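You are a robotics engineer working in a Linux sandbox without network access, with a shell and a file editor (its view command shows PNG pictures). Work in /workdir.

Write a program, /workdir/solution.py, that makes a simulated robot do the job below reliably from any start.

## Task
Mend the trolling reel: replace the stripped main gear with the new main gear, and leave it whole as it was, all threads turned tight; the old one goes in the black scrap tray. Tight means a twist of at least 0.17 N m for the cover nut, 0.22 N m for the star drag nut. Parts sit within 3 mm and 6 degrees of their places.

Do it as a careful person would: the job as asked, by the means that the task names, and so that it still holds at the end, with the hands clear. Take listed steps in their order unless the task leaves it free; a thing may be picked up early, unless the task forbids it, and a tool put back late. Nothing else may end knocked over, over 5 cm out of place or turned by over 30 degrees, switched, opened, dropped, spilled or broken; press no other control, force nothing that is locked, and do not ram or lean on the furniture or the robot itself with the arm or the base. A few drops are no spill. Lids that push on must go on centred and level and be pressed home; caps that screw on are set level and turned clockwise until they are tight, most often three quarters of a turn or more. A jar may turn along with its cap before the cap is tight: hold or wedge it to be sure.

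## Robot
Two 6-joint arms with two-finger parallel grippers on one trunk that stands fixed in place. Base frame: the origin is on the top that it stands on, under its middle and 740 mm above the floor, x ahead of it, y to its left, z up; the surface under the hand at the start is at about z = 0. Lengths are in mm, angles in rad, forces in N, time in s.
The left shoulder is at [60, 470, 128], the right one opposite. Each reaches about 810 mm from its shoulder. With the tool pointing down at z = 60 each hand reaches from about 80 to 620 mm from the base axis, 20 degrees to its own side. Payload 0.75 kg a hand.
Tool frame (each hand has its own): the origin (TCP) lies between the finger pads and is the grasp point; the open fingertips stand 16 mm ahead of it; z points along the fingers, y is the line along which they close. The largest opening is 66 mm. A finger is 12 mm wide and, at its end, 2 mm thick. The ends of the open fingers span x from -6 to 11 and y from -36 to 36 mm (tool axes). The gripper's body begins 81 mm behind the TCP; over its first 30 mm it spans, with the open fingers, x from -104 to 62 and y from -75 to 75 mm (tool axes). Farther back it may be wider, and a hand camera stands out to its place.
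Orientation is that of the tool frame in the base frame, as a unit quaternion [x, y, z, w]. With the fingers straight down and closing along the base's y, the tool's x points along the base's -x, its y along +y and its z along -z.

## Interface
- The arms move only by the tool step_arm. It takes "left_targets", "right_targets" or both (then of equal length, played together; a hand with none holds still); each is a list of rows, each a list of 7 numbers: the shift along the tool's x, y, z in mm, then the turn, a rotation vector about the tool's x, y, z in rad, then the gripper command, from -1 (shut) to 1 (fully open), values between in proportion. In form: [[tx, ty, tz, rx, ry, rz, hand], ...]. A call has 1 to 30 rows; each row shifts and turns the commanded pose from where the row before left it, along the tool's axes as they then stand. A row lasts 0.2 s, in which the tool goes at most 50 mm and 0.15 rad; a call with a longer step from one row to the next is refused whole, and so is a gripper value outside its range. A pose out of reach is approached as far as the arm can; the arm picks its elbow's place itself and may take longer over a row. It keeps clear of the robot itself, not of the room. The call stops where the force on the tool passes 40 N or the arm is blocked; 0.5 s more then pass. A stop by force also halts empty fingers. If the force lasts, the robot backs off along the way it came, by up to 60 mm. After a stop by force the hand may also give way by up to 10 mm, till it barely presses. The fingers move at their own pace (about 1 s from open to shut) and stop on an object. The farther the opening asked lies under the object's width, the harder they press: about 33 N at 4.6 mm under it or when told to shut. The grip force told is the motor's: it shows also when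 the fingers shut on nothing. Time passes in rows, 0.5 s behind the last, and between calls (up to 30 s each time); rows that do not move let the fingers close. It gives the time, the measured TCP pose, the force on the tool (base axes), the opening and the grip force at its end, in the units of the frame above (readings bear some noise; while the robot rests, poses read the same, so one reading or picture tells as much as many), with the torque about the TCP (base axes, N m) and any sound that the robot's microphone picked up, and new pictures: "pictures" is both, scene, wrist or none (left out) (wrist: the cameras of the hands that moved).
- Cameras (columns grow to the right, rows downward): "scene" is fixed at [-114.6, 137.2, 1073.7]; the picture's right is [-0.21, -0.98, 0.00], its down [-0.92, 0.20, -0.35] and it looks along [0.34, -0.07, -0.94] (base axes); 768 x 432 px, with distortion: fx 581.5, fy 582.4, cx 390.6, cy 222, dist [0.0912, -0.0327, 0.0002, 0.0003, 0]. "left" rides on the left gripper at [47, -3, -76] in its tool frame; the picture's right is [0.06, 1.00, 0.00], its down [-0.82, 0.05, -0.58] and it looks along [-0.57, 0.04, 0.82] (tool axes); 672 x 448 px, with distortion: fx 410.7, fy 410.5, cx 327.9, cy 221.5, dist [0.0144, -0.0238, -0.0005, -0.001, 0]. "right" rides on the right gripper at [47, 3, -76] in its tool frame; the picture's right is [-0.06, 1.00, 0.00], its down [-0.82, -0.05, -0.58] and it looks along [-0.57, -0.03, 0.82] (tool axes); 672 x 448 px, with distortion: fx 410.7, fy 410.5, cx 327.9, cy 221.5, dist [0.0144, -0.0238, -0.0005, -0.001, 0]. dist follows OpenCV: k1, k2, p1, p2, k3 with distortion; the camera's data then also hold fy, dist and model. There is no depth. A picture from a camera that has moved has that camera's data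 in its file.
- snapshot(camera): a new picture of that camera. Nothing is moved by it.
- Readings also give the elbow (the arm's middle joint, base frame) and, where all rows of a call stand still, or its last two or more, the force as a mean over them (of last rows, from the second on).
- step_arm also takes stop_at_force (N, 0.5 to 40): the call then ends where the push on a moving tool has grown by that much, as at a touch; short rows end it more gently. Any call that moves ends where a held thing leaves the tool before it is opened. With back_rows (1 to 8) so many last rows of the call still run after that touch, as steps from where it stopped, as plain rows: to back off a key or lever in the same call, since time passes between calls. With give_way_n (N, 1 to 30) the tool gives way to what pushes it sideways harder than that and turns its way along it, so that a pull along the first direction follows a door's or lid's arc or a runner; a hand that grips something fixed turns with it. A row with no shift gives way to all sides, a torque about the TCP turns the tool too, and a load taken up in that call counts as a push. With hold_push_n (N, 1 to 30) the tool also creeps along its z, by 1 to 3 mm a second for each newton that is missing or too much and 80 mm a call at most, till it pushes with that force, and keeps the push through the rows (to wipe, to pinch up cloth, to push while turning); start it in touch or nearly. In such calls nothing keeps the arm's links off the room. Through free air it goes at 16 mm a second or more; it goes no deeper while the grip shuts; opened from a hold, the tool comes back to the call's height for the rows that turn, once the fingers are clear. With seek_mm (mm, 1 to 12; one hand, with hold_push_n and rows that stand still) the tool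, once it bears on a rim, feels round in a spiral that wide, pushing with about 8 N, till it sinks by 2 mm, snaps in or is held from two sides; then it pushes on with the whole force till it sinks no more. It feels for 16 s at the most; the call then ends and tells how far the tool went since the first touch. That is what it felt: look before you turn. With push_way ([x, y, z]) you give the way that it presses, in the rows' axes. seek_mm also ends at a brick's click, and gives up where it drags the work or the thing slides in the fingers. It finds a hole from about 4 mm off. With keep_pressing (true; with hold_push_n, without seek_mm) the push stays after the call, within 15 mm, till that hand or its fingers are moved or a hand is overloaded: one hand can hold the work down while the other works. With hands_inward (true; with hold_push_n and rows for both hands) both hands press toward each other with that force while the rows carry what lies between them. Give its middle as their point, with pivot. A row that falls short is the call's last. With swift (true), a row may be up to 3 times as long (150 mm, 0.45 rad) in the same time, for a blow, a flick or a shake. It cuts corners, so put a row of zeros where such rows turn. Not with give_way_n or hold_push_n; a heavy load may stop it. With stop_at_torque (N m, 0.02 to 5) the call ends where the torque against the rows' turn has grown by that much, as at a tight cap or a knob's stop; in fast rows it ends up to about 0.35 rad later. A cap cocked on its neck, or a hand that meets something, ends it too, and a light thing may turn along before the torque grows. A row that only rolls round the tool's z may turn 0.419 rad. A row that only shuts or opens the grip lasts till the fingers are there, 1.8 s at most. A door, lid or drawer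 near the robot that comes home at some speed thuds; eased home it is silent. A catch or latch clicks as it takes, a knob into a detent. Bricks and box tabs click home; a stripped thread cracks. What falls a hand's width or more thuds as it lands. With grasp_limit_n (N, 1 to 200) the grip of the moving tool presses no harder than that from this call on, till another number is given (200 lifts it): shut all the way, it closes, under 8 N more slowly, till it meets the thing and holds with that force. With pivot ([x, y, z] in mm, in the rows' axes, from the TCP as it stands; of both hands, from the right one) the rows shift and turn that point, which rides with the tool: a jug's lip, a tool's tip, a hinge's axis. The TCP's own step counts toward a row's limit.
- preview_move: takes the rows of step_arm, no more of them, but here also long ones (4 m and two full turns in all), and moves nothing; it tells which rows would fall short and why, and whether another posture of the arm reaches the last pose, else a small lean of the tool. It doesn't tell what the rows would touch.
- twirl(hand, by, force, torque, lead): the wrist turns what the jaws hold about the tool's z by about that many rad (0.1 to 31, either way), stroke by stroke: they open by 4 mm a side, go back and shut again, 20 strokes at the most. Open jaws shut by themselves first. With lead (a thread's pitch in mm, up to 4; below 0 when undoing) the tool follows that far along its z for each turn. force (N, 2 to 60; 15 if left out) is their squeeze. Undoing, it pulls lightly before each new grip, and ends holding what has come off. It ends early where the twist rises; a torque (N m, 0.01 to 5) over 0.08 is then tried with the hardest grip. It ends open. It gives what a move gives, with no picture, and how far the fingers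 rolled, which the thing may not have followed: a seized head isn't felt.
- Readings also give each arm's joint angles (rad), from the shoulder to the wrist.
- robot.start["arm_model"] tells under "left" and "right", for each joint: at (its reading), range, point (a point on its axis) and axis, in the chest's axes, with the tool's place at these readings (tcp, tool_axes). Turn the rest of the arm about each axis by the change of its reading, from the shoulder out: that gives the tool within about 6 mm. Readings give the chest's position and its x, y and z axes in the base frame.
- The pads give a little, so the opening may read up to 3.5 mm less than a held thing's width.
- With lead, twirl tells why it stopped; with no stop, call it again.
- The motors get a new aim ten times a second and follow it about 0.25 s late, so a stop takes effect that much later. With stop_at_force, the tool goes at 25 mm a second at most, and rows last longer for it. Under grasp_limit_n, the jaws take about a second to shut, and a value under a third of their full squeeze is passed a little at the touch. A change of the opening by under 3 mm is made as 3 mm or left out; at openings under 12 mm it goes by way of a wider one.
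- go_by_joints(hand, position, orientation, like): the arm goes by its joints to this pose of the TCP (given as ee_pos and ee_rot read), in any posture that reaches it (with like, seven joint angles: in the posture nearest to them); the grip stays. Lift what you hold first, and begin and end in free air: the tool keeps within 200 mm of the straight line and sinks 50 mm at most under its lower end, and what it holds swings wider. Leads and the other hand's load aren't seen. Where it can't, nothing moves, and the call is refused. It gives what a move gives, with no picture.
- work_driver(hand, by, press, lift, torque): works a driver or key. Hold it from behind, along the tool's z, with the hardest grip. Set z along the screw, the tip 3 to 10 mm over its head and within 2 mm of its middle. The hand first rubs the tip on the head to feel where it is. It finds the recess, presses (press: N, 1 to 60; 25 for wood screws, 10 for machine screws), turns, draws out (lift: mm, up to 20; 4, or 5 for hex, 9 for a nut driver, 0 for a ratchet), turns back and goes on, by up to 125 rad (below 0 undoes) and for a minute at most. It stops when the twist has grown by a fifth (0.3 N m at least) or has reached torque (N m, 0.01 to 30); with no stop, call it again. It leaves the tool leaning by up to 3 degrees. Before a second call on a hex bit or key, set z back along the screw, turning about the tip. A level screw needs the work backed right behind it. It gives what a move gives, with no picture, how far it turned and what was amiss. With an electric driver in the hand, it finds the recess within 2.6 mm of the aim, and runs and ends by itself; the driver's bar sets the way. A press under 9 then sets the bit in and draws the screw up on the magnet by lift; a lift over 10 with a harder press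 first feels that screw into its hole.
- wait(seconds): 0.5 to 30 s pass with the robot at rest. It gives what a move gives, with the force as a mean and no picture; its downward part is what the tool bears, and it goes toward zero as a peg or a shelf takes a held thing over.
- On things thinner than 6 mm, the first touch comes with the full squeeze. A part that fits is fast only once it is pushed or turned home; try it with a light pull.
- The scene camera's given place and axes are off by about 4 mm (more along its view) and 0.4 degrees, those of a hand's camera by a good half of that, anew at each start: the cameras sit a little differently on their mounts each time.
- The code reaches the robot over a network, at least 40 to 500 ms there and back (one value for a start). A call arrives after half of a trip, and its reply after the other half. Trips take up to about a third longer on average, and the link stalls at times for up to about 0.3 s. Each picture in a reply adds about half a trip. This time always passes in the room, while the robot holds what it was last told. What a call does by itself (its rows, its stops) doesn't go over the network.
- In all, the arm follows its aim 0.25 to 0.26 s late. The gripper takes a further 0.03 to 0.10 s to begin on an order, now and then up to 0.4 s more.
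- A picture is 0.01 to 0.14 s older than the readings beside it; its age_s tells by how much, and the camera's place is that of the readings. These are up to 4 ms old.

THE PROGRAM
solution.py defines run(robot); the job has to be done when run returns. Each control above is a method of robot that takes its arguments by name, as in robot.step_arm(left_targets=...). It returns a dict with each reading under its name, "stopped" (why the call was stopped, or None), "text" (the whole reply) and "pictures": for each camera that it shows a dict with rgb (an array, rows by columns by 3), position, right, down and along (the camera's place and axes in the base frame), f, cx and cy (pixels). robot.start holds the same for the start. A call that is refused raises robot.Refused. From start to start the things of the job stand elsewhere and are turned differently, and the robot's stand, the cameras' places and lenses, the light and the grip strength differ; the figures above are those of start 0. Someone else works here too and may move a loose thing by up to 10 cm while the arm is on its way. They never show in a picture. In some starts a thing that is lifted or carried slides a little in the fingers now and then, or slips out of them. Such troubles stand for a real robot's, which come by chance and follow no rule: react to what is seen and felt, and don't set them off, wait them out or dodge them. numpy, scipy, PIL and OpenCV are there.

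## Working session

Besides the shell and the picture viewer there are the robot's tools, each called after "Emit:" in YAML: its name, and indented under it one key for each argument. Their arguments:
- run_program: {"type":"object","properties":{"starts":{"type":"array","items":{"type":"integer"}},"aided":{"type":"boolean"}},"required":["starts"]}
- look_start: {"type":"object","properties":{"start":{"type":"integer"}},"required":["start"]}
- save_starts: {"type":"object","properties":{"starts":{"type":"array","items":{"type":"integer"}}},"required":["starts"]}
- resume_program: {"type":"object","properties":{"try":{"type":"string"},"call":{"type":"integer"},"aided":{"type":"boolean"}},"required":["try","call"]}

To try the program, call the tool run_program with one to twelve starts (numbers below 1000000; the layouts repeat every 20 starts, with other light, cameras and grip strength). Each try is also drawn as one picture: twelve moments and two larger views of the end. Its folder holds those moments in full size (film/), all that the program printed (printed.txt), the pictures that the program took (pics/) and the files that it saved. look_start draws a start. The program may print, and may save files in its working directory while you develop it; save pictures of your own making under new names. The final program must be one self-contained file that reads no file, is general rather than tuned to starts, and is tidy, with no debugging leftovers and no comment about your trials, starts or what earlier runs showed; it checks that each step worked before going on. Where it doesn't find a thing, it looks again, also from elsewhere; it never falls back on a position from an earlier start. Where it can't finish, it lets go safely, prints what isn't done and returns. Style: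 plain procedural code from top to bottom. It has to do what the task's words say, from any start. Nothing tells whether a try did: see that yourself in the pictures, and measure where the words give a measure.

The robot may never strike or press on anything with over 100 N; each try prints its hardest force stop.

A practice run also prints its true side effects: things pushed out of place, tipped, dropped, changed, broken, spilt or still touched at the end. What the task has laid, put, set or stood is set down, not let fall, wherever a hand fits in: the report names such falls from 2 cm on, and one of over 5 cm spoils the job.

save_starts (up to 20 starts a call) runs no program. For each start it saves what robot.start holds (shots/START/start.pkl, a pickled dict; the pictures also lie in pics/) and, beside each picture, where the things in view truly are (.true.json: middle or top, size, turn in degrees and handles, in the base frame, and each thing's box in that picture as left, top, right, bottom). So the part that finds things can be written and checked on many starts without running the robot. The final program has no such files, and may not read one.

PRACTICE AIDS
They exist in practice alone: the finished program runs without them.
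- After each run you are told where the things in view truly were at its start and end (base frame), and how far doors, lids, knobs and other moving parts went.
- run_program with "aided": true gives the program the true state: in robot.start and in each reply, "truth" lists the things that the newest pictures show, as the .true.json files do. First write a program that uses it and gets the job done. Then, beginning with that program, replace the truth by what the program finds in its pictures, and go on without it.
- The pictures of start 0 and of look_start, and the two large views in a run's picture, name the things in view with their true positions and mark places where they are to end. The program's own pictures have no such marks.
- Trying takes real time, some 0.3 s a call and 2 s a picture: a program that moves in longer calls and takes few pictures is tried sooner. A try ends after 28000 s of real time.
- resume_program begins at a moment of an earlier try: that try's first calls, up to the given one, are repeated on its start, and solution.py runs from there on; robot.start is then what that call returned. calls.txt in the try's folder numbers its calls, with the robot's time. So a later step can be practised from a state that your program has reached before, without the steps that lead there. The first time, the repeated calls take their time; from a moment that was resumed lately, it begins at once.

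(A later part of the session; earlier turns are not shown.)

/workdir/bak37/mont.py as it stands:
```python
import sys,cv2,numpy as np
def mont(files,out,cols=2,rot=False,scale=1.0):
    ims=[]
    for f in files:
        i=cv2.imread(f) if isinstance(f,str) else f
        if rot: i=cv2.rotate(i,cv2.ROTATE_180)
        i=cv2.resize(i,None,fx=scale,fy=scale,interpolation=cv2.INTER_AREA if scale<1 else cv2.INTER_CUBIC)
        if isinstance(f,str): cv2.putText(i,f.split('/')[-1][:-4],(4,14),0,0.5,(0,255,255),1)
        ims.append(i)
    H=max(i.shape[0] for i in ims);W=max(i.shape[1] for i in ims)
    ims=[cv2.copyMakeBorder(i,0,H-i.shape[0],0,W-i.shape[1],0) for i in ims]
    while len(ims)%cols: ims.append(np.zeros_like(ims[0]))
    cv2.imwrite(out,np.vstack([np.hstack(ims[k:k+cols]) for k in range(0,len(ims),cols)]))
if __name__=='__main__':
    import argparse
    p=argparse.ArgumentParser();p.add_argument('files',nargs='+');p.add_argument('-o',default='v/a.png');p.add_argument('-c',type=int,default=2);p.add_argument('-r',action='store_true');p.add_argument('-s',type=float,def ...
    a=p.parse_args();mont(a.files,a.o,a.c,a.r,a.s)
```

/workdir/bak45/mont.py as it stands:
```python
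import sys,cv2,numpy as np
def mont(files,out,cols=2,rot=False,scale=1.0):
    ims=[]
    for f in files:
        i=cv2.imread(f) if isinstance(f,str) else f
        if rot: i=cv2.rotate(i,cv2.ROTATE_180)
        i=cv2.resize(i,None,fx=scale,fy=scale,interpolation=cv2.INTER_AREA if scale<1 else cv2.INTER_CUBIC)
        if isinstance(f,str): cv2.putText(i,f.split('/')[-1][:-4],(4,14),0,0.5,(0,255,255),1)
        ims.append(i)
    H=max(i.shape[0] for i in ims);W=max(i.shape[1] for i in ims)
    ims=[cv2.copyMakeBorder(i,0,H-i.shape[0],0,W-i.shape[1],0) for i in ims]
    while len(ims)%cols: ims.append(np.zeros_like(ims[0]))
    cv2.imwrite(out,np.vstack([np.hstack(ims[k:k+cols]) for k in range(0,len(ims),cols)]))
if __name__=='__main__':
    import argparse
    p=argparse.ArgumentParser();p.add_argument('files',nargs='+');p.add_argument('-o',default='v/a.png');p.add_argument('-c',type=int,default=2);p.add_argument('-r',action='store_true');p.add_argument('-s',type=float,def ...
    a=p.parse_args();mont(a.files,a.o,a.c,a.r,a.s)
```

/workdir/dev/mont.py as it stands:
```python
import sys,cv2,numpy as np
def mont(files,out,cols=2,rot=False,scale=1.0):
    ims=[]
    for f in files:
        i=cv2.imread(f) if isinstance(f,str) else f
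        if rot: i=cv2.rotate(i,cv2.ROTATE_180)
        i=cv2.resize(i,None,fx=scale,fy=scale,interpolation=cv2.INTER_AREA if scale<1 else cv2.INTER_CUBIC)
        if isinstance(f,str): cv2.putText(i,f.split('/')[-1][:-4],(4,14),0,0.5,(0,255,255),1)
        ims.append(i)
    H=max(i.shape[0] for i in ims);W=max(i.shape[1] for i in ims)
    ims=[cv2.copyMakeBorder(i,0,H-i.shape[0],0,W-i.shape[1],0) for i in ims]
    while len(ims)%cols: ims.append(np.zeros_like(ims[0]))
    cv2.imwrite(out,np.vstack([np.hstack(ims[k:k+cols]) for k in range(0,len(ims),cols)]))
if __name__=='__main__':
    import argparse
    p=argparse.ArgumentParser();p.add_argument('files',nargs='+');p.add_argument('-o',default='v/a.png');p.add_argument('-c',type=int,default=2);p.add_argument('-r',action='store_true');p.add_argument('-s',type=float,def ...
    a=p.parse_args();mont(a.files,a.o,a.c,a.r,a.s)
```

```bash
cd /workdir; cmp solution.py runs/048_start172/solution.py && echo same; ls runs/048_start167; ls runs/048_start167/film; ls runs/048_start162/pics | wc -l; ls runs/048_start162/pics | head -12; sed -n '1,6p' runs/048_start162/calls.txt | cut -c1-260; grep -c "" runs/048_start162/calls.txt; grep -n "torque" runs/048_start162/calls.txt | tail -3 | cut -c1-300
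```

```text
same
calls.txt
film
film.png
pics
printed.txt
solution.py
00_0s.png
01_71s.png
02_110s.png
03_202s.png
04_329s.png
05_516s.png
06_754s.png
07_930s.png
08_1107s.png
09_1438s.png
10_1778s.png
11_2083s.png
290
000_left.json
000_left.png
000_right.json
000_right.png
000_scene.json
000_scene.png
003_scene.json
003_scene.png
006_right.json
006_right.png
008_right.json
008_right.png
1 1.2 s step_arm
2 3.4 s step_arm
3 3.5 s snapshot
4 34.4 s step_arm
5 34.5 s snapshot
6 35.8 s step_arm
1147
```

View /workdir/runs/048_start167/film.png

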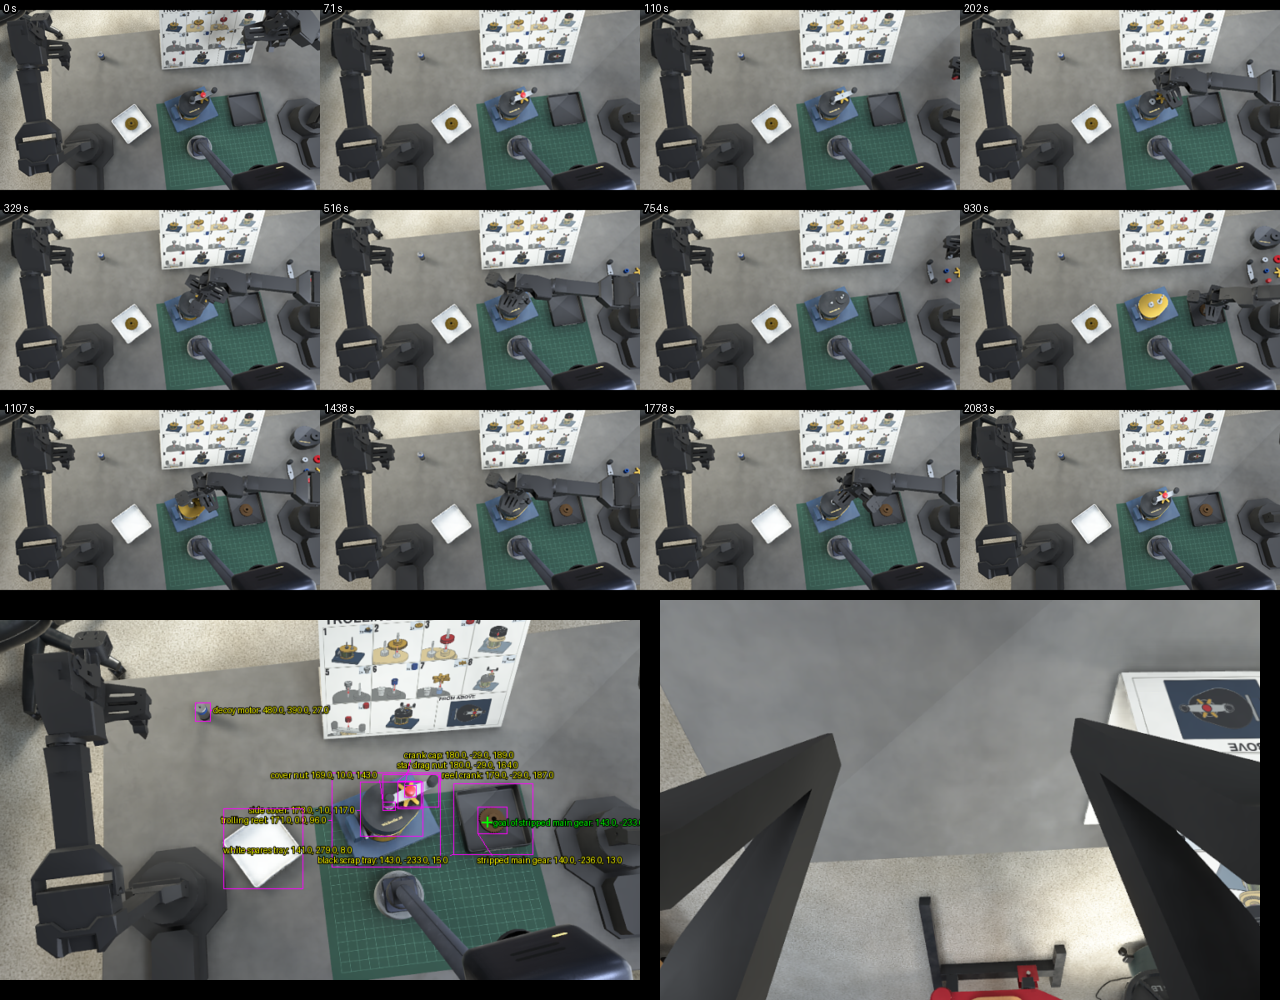

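```bash
cd /workdir/dev; cat > m5.py <<'E'
import glob,cv2,numpy as np
from mont import mont
def im(f,t,s):
    a=cv2.resize(cv2.rotate(cv2.imread(f),cv2.ROTATE_180),None,fx=s,fy=s,interpolation=cv2.INTER_AREA); cv2.putText(a,t,(4,14),0,0.5,(0,255,255),1); return a
mont([im(sorted(glob.glob(f'../runs/048_start{n}/pics/*_right.png'),key=lambda f:int(f.split('/')[-1].split('_')[0]))[-1],str(n),0.55) for n in range(161,173)],'../v/a.png',4)
ims=[]
for n in (162,164,165,168,169,172):
    calls=[l.split()[3] for l in open(f'../runs/048_start{n}/calls.txt')]
    fs=[f for f in sorted(glob.glob(f'../runs/048_start{n}/pics/*.png'),key=lambda f:int(f.split('/')[-1].split('_')[0])) if not f.split('/')[-1].startswith('000')]
    snaps=[i for i,c in enumerate(calls) if c=='snapshot']
    hit=[k for k,i in enumerate(snaps) if calls[i+1:i+3]==['go_by_joints']*2]
    print(n,len(snaps),len(fs),[snaps[k]+1 for k in hit])
    ims+=[im(fs[k],f'{n} call {snaps[k]+1}',0.65) for k in hit[:1]]
mont(ims,'../v/b.png',3)
E
python3 m5.py
```

```text
162 142 142 [602, 1136]
164 149 149 [729, 1195]
165 141 141 [1090, 1200]
168 186 186 [1156, 1256]
169 145 145 [674, 1189]
172 146 146 [721, 1202]
```

View /workdir/v/a.png

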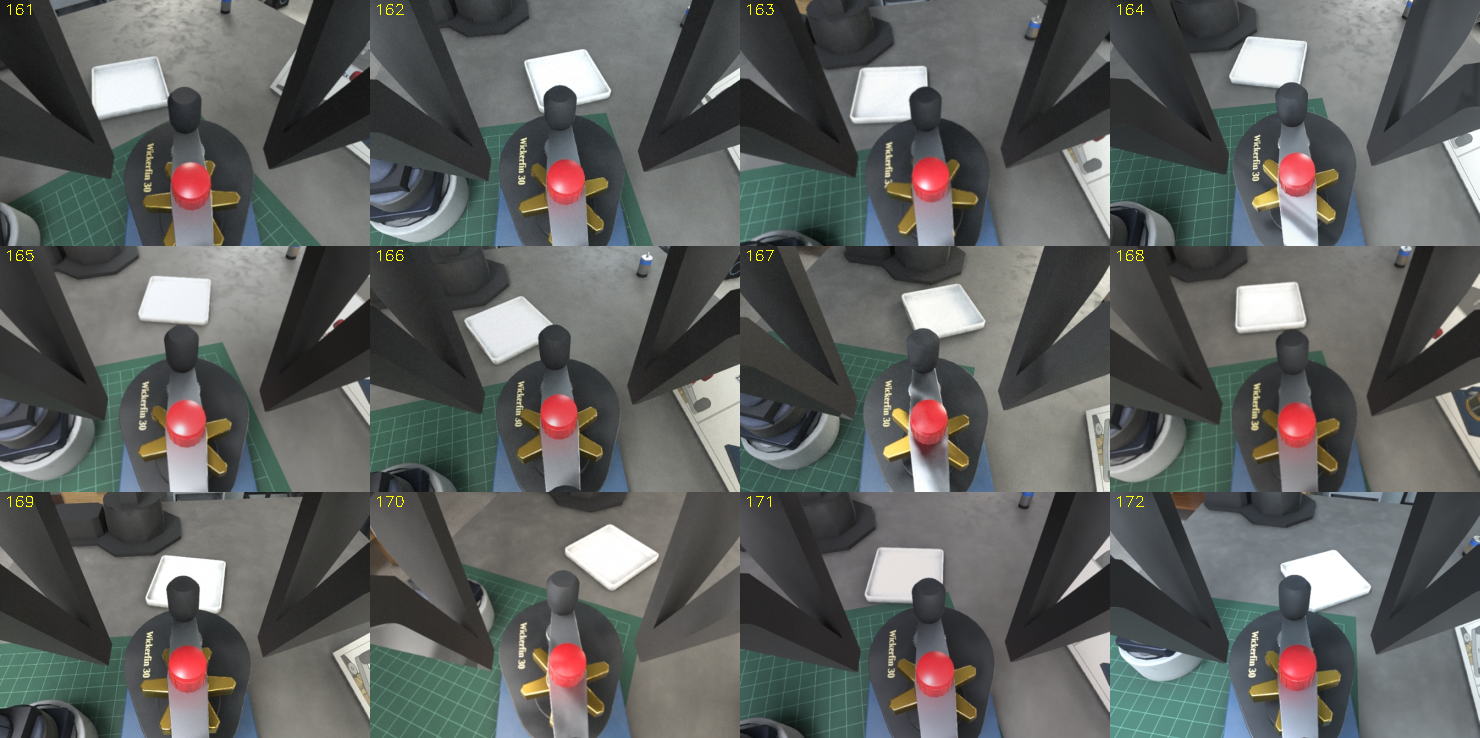

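View /workdir/v/b.png

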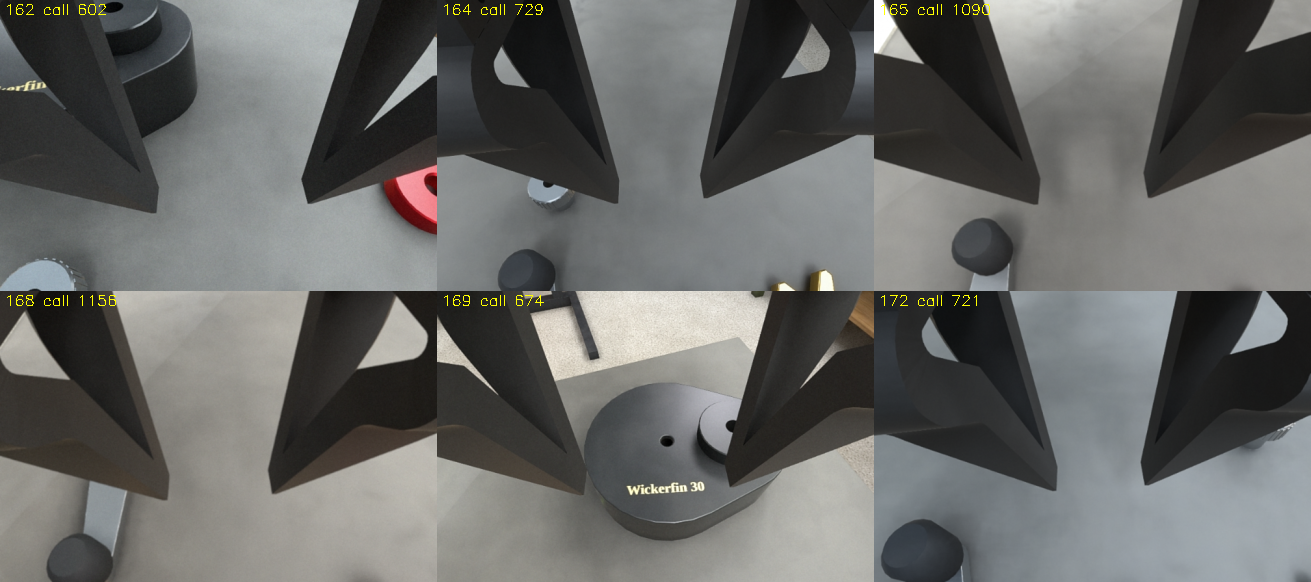

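Emit:
run_program:
  starts: [173,174,175,176,177,178,179,180]

```text
start 173: the program ran to its end; ended at 2163 s after 1303 calls; force stops 0; side effects: none; picture: runs/049_start173/film.png
truly, at the start (base frame, mm): trolling reel middle [157.0, 6.0, 96.0], turned -91.0 degrees; new main gear middle [172.0, 286.0, 13.0], turned -85.0 degrees; side cover middle [157.0, 4.0, 117.0], turned -91.0 degrees; reel crank middle [156.0, -24.0, 187.0], turned -91.0 degrees; cover nut middle [157.0, 16.0, 142.0], turned -91.0 degrees; star drag nut middle [156.0, -24.0, 164.0], turned -91.0 degrees; crank cap middle [156.0, -24.0, 189.0], turned -91.0 degrees; black scrap tray top [150.0, -231.0, 4.0], turned -88.0 degrees; gear change leaflet middle [464.0, -34.0, 133.0], turned -85.0 degrees; black scrap tray middle [150.0, -231.0, 15.0], turned -88.0 degrees; decoy motor middle [480.0, 390.0, 27.0], turned 102.0 degrees; white spares tray middle [172.0, 286.0, 8.0], turned -85.0 degrees
truly, at the end (base frame, mm): trolling reel middle [157.0, 7.0, 96.0], turned -91.0 degrees; new main gear middle [156.0, -24.0, 105.0], turned -67.0 degrees; side cover middle [157.0, 6.0, 117.0], turned -92.0 degrees; reel crank middle [156.0, -23.0, 187.0], turned -91.0 degrees; cover nut middle [157.0, 17.0, 143.0], turned 122.0 degrees; star drag nut middle [156.0, -23.0, 164.0], turned 15.0 degrees; crank cap middle [156.0, -23.0, 189.0], turned -93.0 degrees; stripped main gear middle [149.0, -234.0, 13.0], turned -111.0 degrees; black scrap tray top [149.0, -232.0, 4.0], turned -88.0 degrees; decoy motor middle [480.0, 390.0, 27.0], turned 102.0 degrees; white spares tray middle [171.0, 286.0, 8.0], turned -85.0 degrees; black scrap tray middle [149.0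, -232.0, 15.0], turned -88.0 degrees
Mishap: the crank has slipped from the fingers.
Mishap: the hand has no room to take the crank.
The reel is mended.

start 174: the program ran to its end; ended at 1736 s after 1190 calls; force stops 0; side effects: none; picture: runs/049_start174/film.png
truly, at the start (base frame, mm): trolling reel middle [227.0, -53.0, 96.0], turned -83.0 degrees; new main gear middle [255.0, 216.0, 13.0], turned -105.0 degrees; side cover middle [228.0, -55.0, 117.0], turned -83.0 degrees; reel crank middle [231.0, -83.0, 187.0], turned -83.0 degrees; cover nut middle [226.0, -43.0, 142.0], turned -83.0 degrees; star drag nut middle [231.0, -83.0, 164.0], turned -83.0 degrees; crank cap middle [231.0, -83.0, 189.0], turned -83.0 degrees; black scrap tray top [223.0, -284.0, 4.0], turned -88.0 degrees; black scrap tray middle [223.0, -284.0, 15.0], turned -88.0 degrees; gear change leaflet middle [565.0, -97.0, 133.0], turned -91.0 degrees; white spares tray middle [255.0, 216.0, 8.0], turned -105.0 degrees
truly, at the end (base frame, mm): trolling reel middle [226.0, -55.0, 96.0], turned -83.0 degrees; new main gear middle [230.0, -85.0, 105.0], turned -73.0 degrees; side cover middle [227.0, -57.0, 117.0], turned -84.0 degrees; reel crank middle [229.0, -84.0, 187.0], turned -83.0 degrees; cover nut middle [225.0, -45.0, 143.0], turned 172.0 degrees; star drag nut middle [230.0, -85.0, 164.0], turned 70.0 degrees; crank cap middle [230.0, -85.0, 189.0], turned -87.0 degrees; stripped main gear middle [219.0, -286.0, 13.0], turned -131.0 degrees; black scrap tray top [223.0, -284.0, 4.0], turned -88.0 degrees; black scrap tray middle [223.0, -284.0, 15.0], turned -88.0 degrees; white spares tray middle [256.0, 217.0, 8.0], turned -105.0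 degrees; decoy motor middle [580.0, 340.0, 27.0], turned 102.0 degrees
The reel is mended.

start 175: the program ran to its end; ended at 1826 s after 1165 calls; force stops 0; side effects: none; picture: runs/049_start175/film.png
truly, at the start (base frame, mm): trolling reel middle [217.0, 12.0, 96.0], turned -113.0 degrees; new main gear middle [249.0, 229.0, 13.0], turned -83.0 degrees; side cover middle [216.0, 10.0, 117.0], turned -113.0 degrees; reel crank middle [205.0, -16.0, 187.0], turned -113.0 degrees; cover nut middle [220.0, 21.0, 142.0], turned -113.0 degrees; star drag nut middle [205.0, -16.0, 164.0], turned -113.0 degrees; crank cap middle [205.0, -16.0, 189.0], turned -113.0 degrees; black scrap tray top [213.0, -221.0, 4.0], turned -89.0 degrees; black scrap tray middle [213.0, -221.0, 15.0], turned -89.0 degrees; white spares tray middle [249.0, 229.0, 8.0], turned -83.0 degrees; gear change leaflet middle [570.0, -55.0, 133.0], turned -92.0 degrees
truly, at the end (base frame, mm): trolling reel middle [216.0, 12.0, 96.0], turned -113.0 degrees; new main gear middle [204.0, -16.0, 105.0], turned -83.0 degrees; side cover middle [216.0, 10.0, 117.0], turned -113.0 degrees; reel crank middle [205.0, -16.0, 187.0], turned -113.0 degrees; cover nut middle [220.0, 21.0, 143.0], turned -172.0 degrees; star drag nut middle [205.0, -16.0, 164.0], turned -33.0 degrees; crank cap middle [205.0, -16.0, 189.0], turned -115.0 degrees; stripped main gear middle [211.0, -223.0, 13.0], turned -121.0 degrees; black scrap tray top [213.0, -221.0, 4.0], turned -89.0 degrees; white spares tray middle [249.0, 229.0, 8.0], turned -83.0 degrees; black scrap tray middle [213.0, -221.0, 15.0], turned -89.0 degrees; decoy motor middle [580.0, 390.0, 27.0], turned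 102.0 degrees
The reel is mended.

start 176: the program ran to its end; ended at 1731 s after 1199 calls; force stops 0; side effects: none; picture: runs/049_start176/film.png
truly, at the start (base frame, mm): trolling reel middle [203.0, -9.0, 96.0], turned -79.0 degrees; new main gear middle [218.0, 235.0, 13.0], turned -78.0 degrees; side cover middle [203.0, -11.0, 117.0], turned -79.0 degrees; reel crank middle [208.0, -39.0, 187.0], turned -79.0 degrees; cover nut middle [201.0, 0.0, 142.0], turned -79.0 degrees; star drag nut middle [208.0, -39.0, 164.0], turned -79.0 degrees; crank cap middle [208.0, -39.0, 189.0], turned -79.0 degrees; black scrap tray top [168.0, -281.0, 4.0], turned -88.0 degrees; gear change leaflet middle [525.0, -120.0, 133.0], turned -90.0 degrees; black scrap tray middle [168.0, -281.0, 15.0], turned -88.0 degrees; decoy motor middle [530.0, 340.0, 27.0], turned 102.0 degrees; white spares tray middle [218.0, 235.0, 8.0], turned -78.0 degrees
truly, at the end (base frame, mm): trolling reel middle [203.0, -12.0, 96.0], turned -80.0 degrees; new main gear middle [208.0, -41.0, 105.0], turned -46.0 degrees; side cover middle [204.0, -14.0, 117.0], turned -81.0 degrees; reel crank middle [209.0, -42.0, 187.0], turned -80.0 degrees; cover nut middle [201.0, -2.0, 143.0], turned -136.0 degrees; star drag nut middle [208.0, -42.0, 164.0], turned 69.0 degrees; crank cap middle [208.0, -42.0, 189.0], turned -84.0 degrees; stripped main gear middle [168.0, -283.0, 13.0], turned -118.0 degrees; black scrap tray top [168.0, -280.0, 4.0], turned -88.0 degrees; black scrap tray middle [168.0, -280.0, 15.0], turned -88.0 degrees; decoy motor middle [530.0, 340.0, 27.0], turned 102.0 degrees; white spares tray middle [218.0, 235.0, 8.0], turned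 -78.0 degrees
The reel is mended.

start 177: the program ran to its end; ended at 1843 s after 1244 calls; force stops 0; side effects: none; picture: runs/049_start177/film.png
truly, at the start (base frame, mm): trolling reel middle [233.0, 27.0, 96.0], turned -91.0 degrees; new main gear middle [257.0, 236.0, 13.0], turned -74.0 degrees; side cover middle [233.0, 25.0, 117.0], turned -91.0 degrees; reel crank middle [232.0, -3.0, 187.0], turned -91.0 degrees; cover nut middle [233.0, 37.0, 142.0], turned -91.0 degrees; star drag nut middle [232.0, -3.0, 164.0], turned -91.0 degrees; crank cap middle [232.0, -3.0, 189.0], turned -91.0 degrees; black scrap tray top [260.0, -224.0, 4.0], turned -89.0 degrees; black scrap tray middle [260.0, -224.0, 15.0], turned -89.0 degrees; white spares tray middle [257.0, 236.0, 8.0], turned -74.0 degrees; gear change leaflet middle [550.0, -71.0, 133.0], turned -88.0 degrees
truly, at the end (base frame, mm): trolling reel middle [233.0, 27.0, 96.0], turned -91.0 degrees; new main gear middle [232.0, -3.0, 105.0], turned -74.0 degrees; side cover middle [234.0, 25.0, 117.0], turned -91.0 degrees; reel crank middle [232.0, -3.0, 187.0], turned -90.0 degrees; cover nut middle [233.0, 37.0, 143.0], turned 112.0 degrees; star drag nut middle [232.0, -3.0, 164.0], turned -78.0 degrees; crank cap middle [232.0, -3.0, 189.0], turned -90.0 degrees; stripped main gear middle [259.0, -226.0, 13.0], turned -129.0 degrees; black scrap tray top [260.0, -224.0, 4.0], turned -89.0 degrees; white spares tray middle [257.0, 236.0, 8.0], turned -74.0 degrees; black scrap tray middle [260.0, -224.0, 15.0], turned -89.0 degrees; decoy motor middle [580.0, 390.0, 27.0], turned 102.0 degrees
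The reel is mended.

start 178: the program ran to its end; ended at 1618 s after 1107 calls; force stops 0; side effects: none; picture: runs/049_start178/film.png
truly, at the start (base frame, mm): trolling reel middle [173.0, -68.0, 96.0], turned -78.0 degrees; new main gear middle [193.0, 199.0, 13.0], turned -113.0 degrees; side cover middle [174.0, -70.0, 117.0], turned -78.0 degrees; reel crank middle [180.0, -97.0, 187.0], turned -78.0 degrees; cover nut middle [171.0, -58.0, 142.0], turned -78.0 degrees; star drag nut middle [180.0, -97.0, 164.0], turned -78.0 degrees; crank cap middle [180.0, -97.0, 189.0], turned -78.0 degrees; black scrap tray top [191.0, -276.0, 4.0], turned -86.0 degrees; black scrap tray middle [191.0, -276.0, 15.0], turned -86.0 degrees; decoy motor middle [530.0, 340.0, 27.0], turned 102.0 degrees; white spares tray middle [193.0, 199.0, 8.0], turned -113.0 degrees
truly, at the end (base frame, mm): trolling reel middle [173.0, -70.0, 96.0], turned -78.0 degrees; new main gear middle [179.0, -99.0, 105.0], turned -71.0 degrees; side cover middle [174.0, -72.0, 117.0], turned -77.0 degrees; reel crank middle [179.0, -100.0, 187.0], turned -79.0 degrees; cover nut middle [171.0, -60.0, 143.0], turned -121.0 degrees; star drag nut middle [179.0, -100.0, 164.0], turned 90.0 degrees; crank cap middle [179.0, -100.0, 189.0], turned -86.0 degrees; stripped main gear middle [191.0, -278.0, 13.0], turned -128.0 degrees; black scrap tray top [191.0, -275.0, 4.0], turned -86.0 degrees; black scrap tray middle [191.0, -275.0, 15.0], turned -86.0 degrees; decoy motor middle [530.0, 340.0, 27.0], turned 102.0 degrees; white spares tray middle [192.0, 199.0, 8.0], turned -113.0 degrees
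The reel is mended.

start 179: the program ran to its end; ended at 1660 s after 1150 calls; force stops 0; side effects: none; picture: runs/049_start179/film.png
truly, at the start (base frame, mm): trolling reel middle [143.0, -13.0, 96.0], turned -86.0 degrees; new main gear middle [150.0, 275.0, 13.0], turned -111.0 degrees; side cover middle [143.0, -15.0, 117.0], turned -86.0 degrees; reel crank middle [145.0, -43.0, 187.0], turned -86.0 degrees; cover nut middle [143.0, -3.0, 142.0], turned -86.0 degrees; star drag nut middle [145.0, -43.0, 164.0], turned -86.0 degrees; crank cap middle [145.0, -43.0, 189.0], turned -86.0 degrees; black scrap tray top [170.0, -226.0, 4.0], turned -90.0 degrees; black scrap tray middle [170.0, -226.0, 15.0], turned -90.0 degrees; decoy motor middle [480.0, 390.0, 27.0], turned 102.0 degrees; gear change leaflet middle [485.0, -31.0, 133.0], turned -90.0 degrees; white spares tray middle [150.0, 275.0, 8.0], turned -111.0 degrees
truly, at the end (base frame, mm): trolling reel middle [144.0, -12.0, 96.0], turned -86.0 degrees; new main gear middle [146.0, -42.0, 105.0], turned -85.0 degrees; side cover middle [144.0, -14.0, 117.0], turned -87.0 degrees; reel crank middle [146.0, -43.0, 187.0], turned -86.0 degrees; cover nut middle [143.0, -2.0, 143.0], turned -136.0 degrees; star drag nut middle [145.0, -42.0, 164.0], turned 4.0 degrees; crank cap middle [145.0, -42.0, 189.0], turned -88.0 degrees; stripped main gear middle [171.0, -228.0, 13.0], turned -113.0 degrees; black scrap tray top [170.0, -226.0, 4.0], turned -90.0 degrees; decoy motor middle [480.0, 390.0, 27.0], turned 102.0 degrees; white spares tray middle [150.0, 275.0, 8.0], turned -111.0 degrees; black scrap tray middle [170.0, -226.0, 15.0], turned -90.0 degrees
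The reel is mended.

start 180: the program ran to its end; ended at 2036 s after 1172 calls; force stops 0; side effects: none; picture: runs/049_start180/film.png
truly, at the start (base frame, mm): trolling reel middle [218.0, -14.0, 96.0], turned -55.0 degrees; new main gear middle [213.0, 205.0, 13.0], turned -97.0 degrees; side cover middle [219.0, -16.0, 117.0], turned -55.0 degrees; reel crank middle [236.0, -38.0, 187.0], turned -55.0 degrees; cover nut middle [213.0, -6.0, 142.0], turned -55.0 degrees; star drag nut middle [236.0, -38.0, 164.0], turned -55.0 degrees; crank cap middle [236.0, -38.0, 189.0], turned -55.0 degrees; black scrap tray top [200.0, -279.0, 4.0], turned -89.0 degrees; black scrap tray middle [200.0, -279.0, 15.0], turned -89.0 degrees; gear change leaflet middle [523.0, -143.0, 133.0], turned -87.0 degrees; decoy motor middle [530.0, 340.0, 27.0], turned 102.0 degrees; white spares tray middle [213.0, 205.0, 8.0], turned -97.0 degrees
truly, at the end (base frame, mm): trolling reel middle [217.0, -20.0, 96.0], turned -55.0 degrees; new main gear middle [234.0, -44.0, 105.0], turned -56.0 degrees; side cover middle [219.0, -22.0, 117.0], turned -57.0 degrees; reel crank middle [234.0, -45.0, 187.0], turned -55.0 degrees; cover nut middle [211.0, -12.0, 142.0], turned 118.0 degrees; star drag nut middle [234.0, -44.0, 164.0], turned 36.0 degrees; crank cap middle [234.0, -44.0, 189.0], turned -57.0 degrees; stripped main gear middle [201.0, -279.0, 13.0], turned -128.0 degrees; black scrap tray top [201.0, -278.0, 4.0], turned -89.0 degrees; black scrap tray middle [201.0, -278.0, 15.0], turned -89.0 degrees; decoy motor middle [530.0, 340.0, 27.0], turned 102.0 degrees; white spares tray middle [213.0, 205.0, 8.0], turned -97.0 degrees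; gear change leaflet middle [523.0, -143.0, 133.0], turned -87.0 degrees
The reel is mended.
```

```bash
cd /workdir; cmp solution.py runs/049_start180/solution.py && cmp solution.py runs/048_start161/solution.py && echo "unchanged"; grep -cE "dbg|DEV|truth|pickle|open\(|#D" solution.py; cat runs/04[89]_*/printed.txt | sort | uniq -c; cd dev; python3 - <<'E'
import glob,cv2
from mont import mont
def im(f,t,s):
    a=cv2.resize(cv2.rotate(cv2.imread(f),cv2.ROTATE_180),None,fx=s,fy=s,interpolation=cv2.INTER_AREA); cv2.putText(a,t,(4,14),0,0.5,(0,255,255),1); return a
mont([im(sorted(glob.glob(f'../runs/049_start{n}/pics/*_right.png'),key=lambda f:int(f.split('/')[-1].split('_')[0]))[-1],str(n),0.5) for n in range(173,181)],'../v/c.png',4)
E
```

```text
unchanged
0
      2 Mishap: the cover nut is not where it was.
      2 Mishap: the crank has slipped from the fingers.
      2 Mishap: the crank is not where it was.
      1 Mishap: the drag drum is not where it was.
      1 Mishap: the hand has no room to take the crank.
      1 Mishap: the new gear has slipped from the fingers.
      1 Mishap: the side cover is not where it was.
     20 The reel is mended.
```

View /workdir/v/c.png

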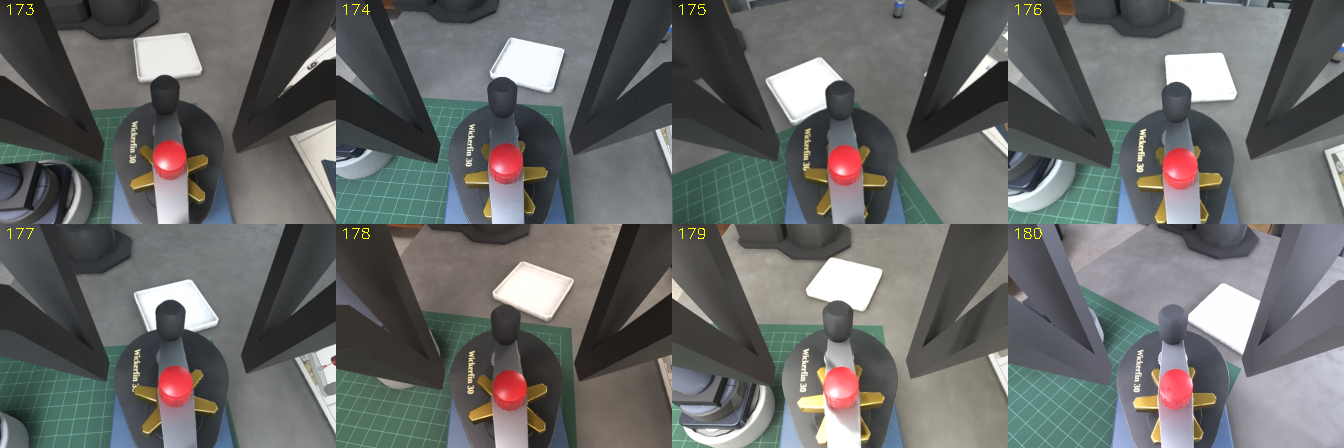

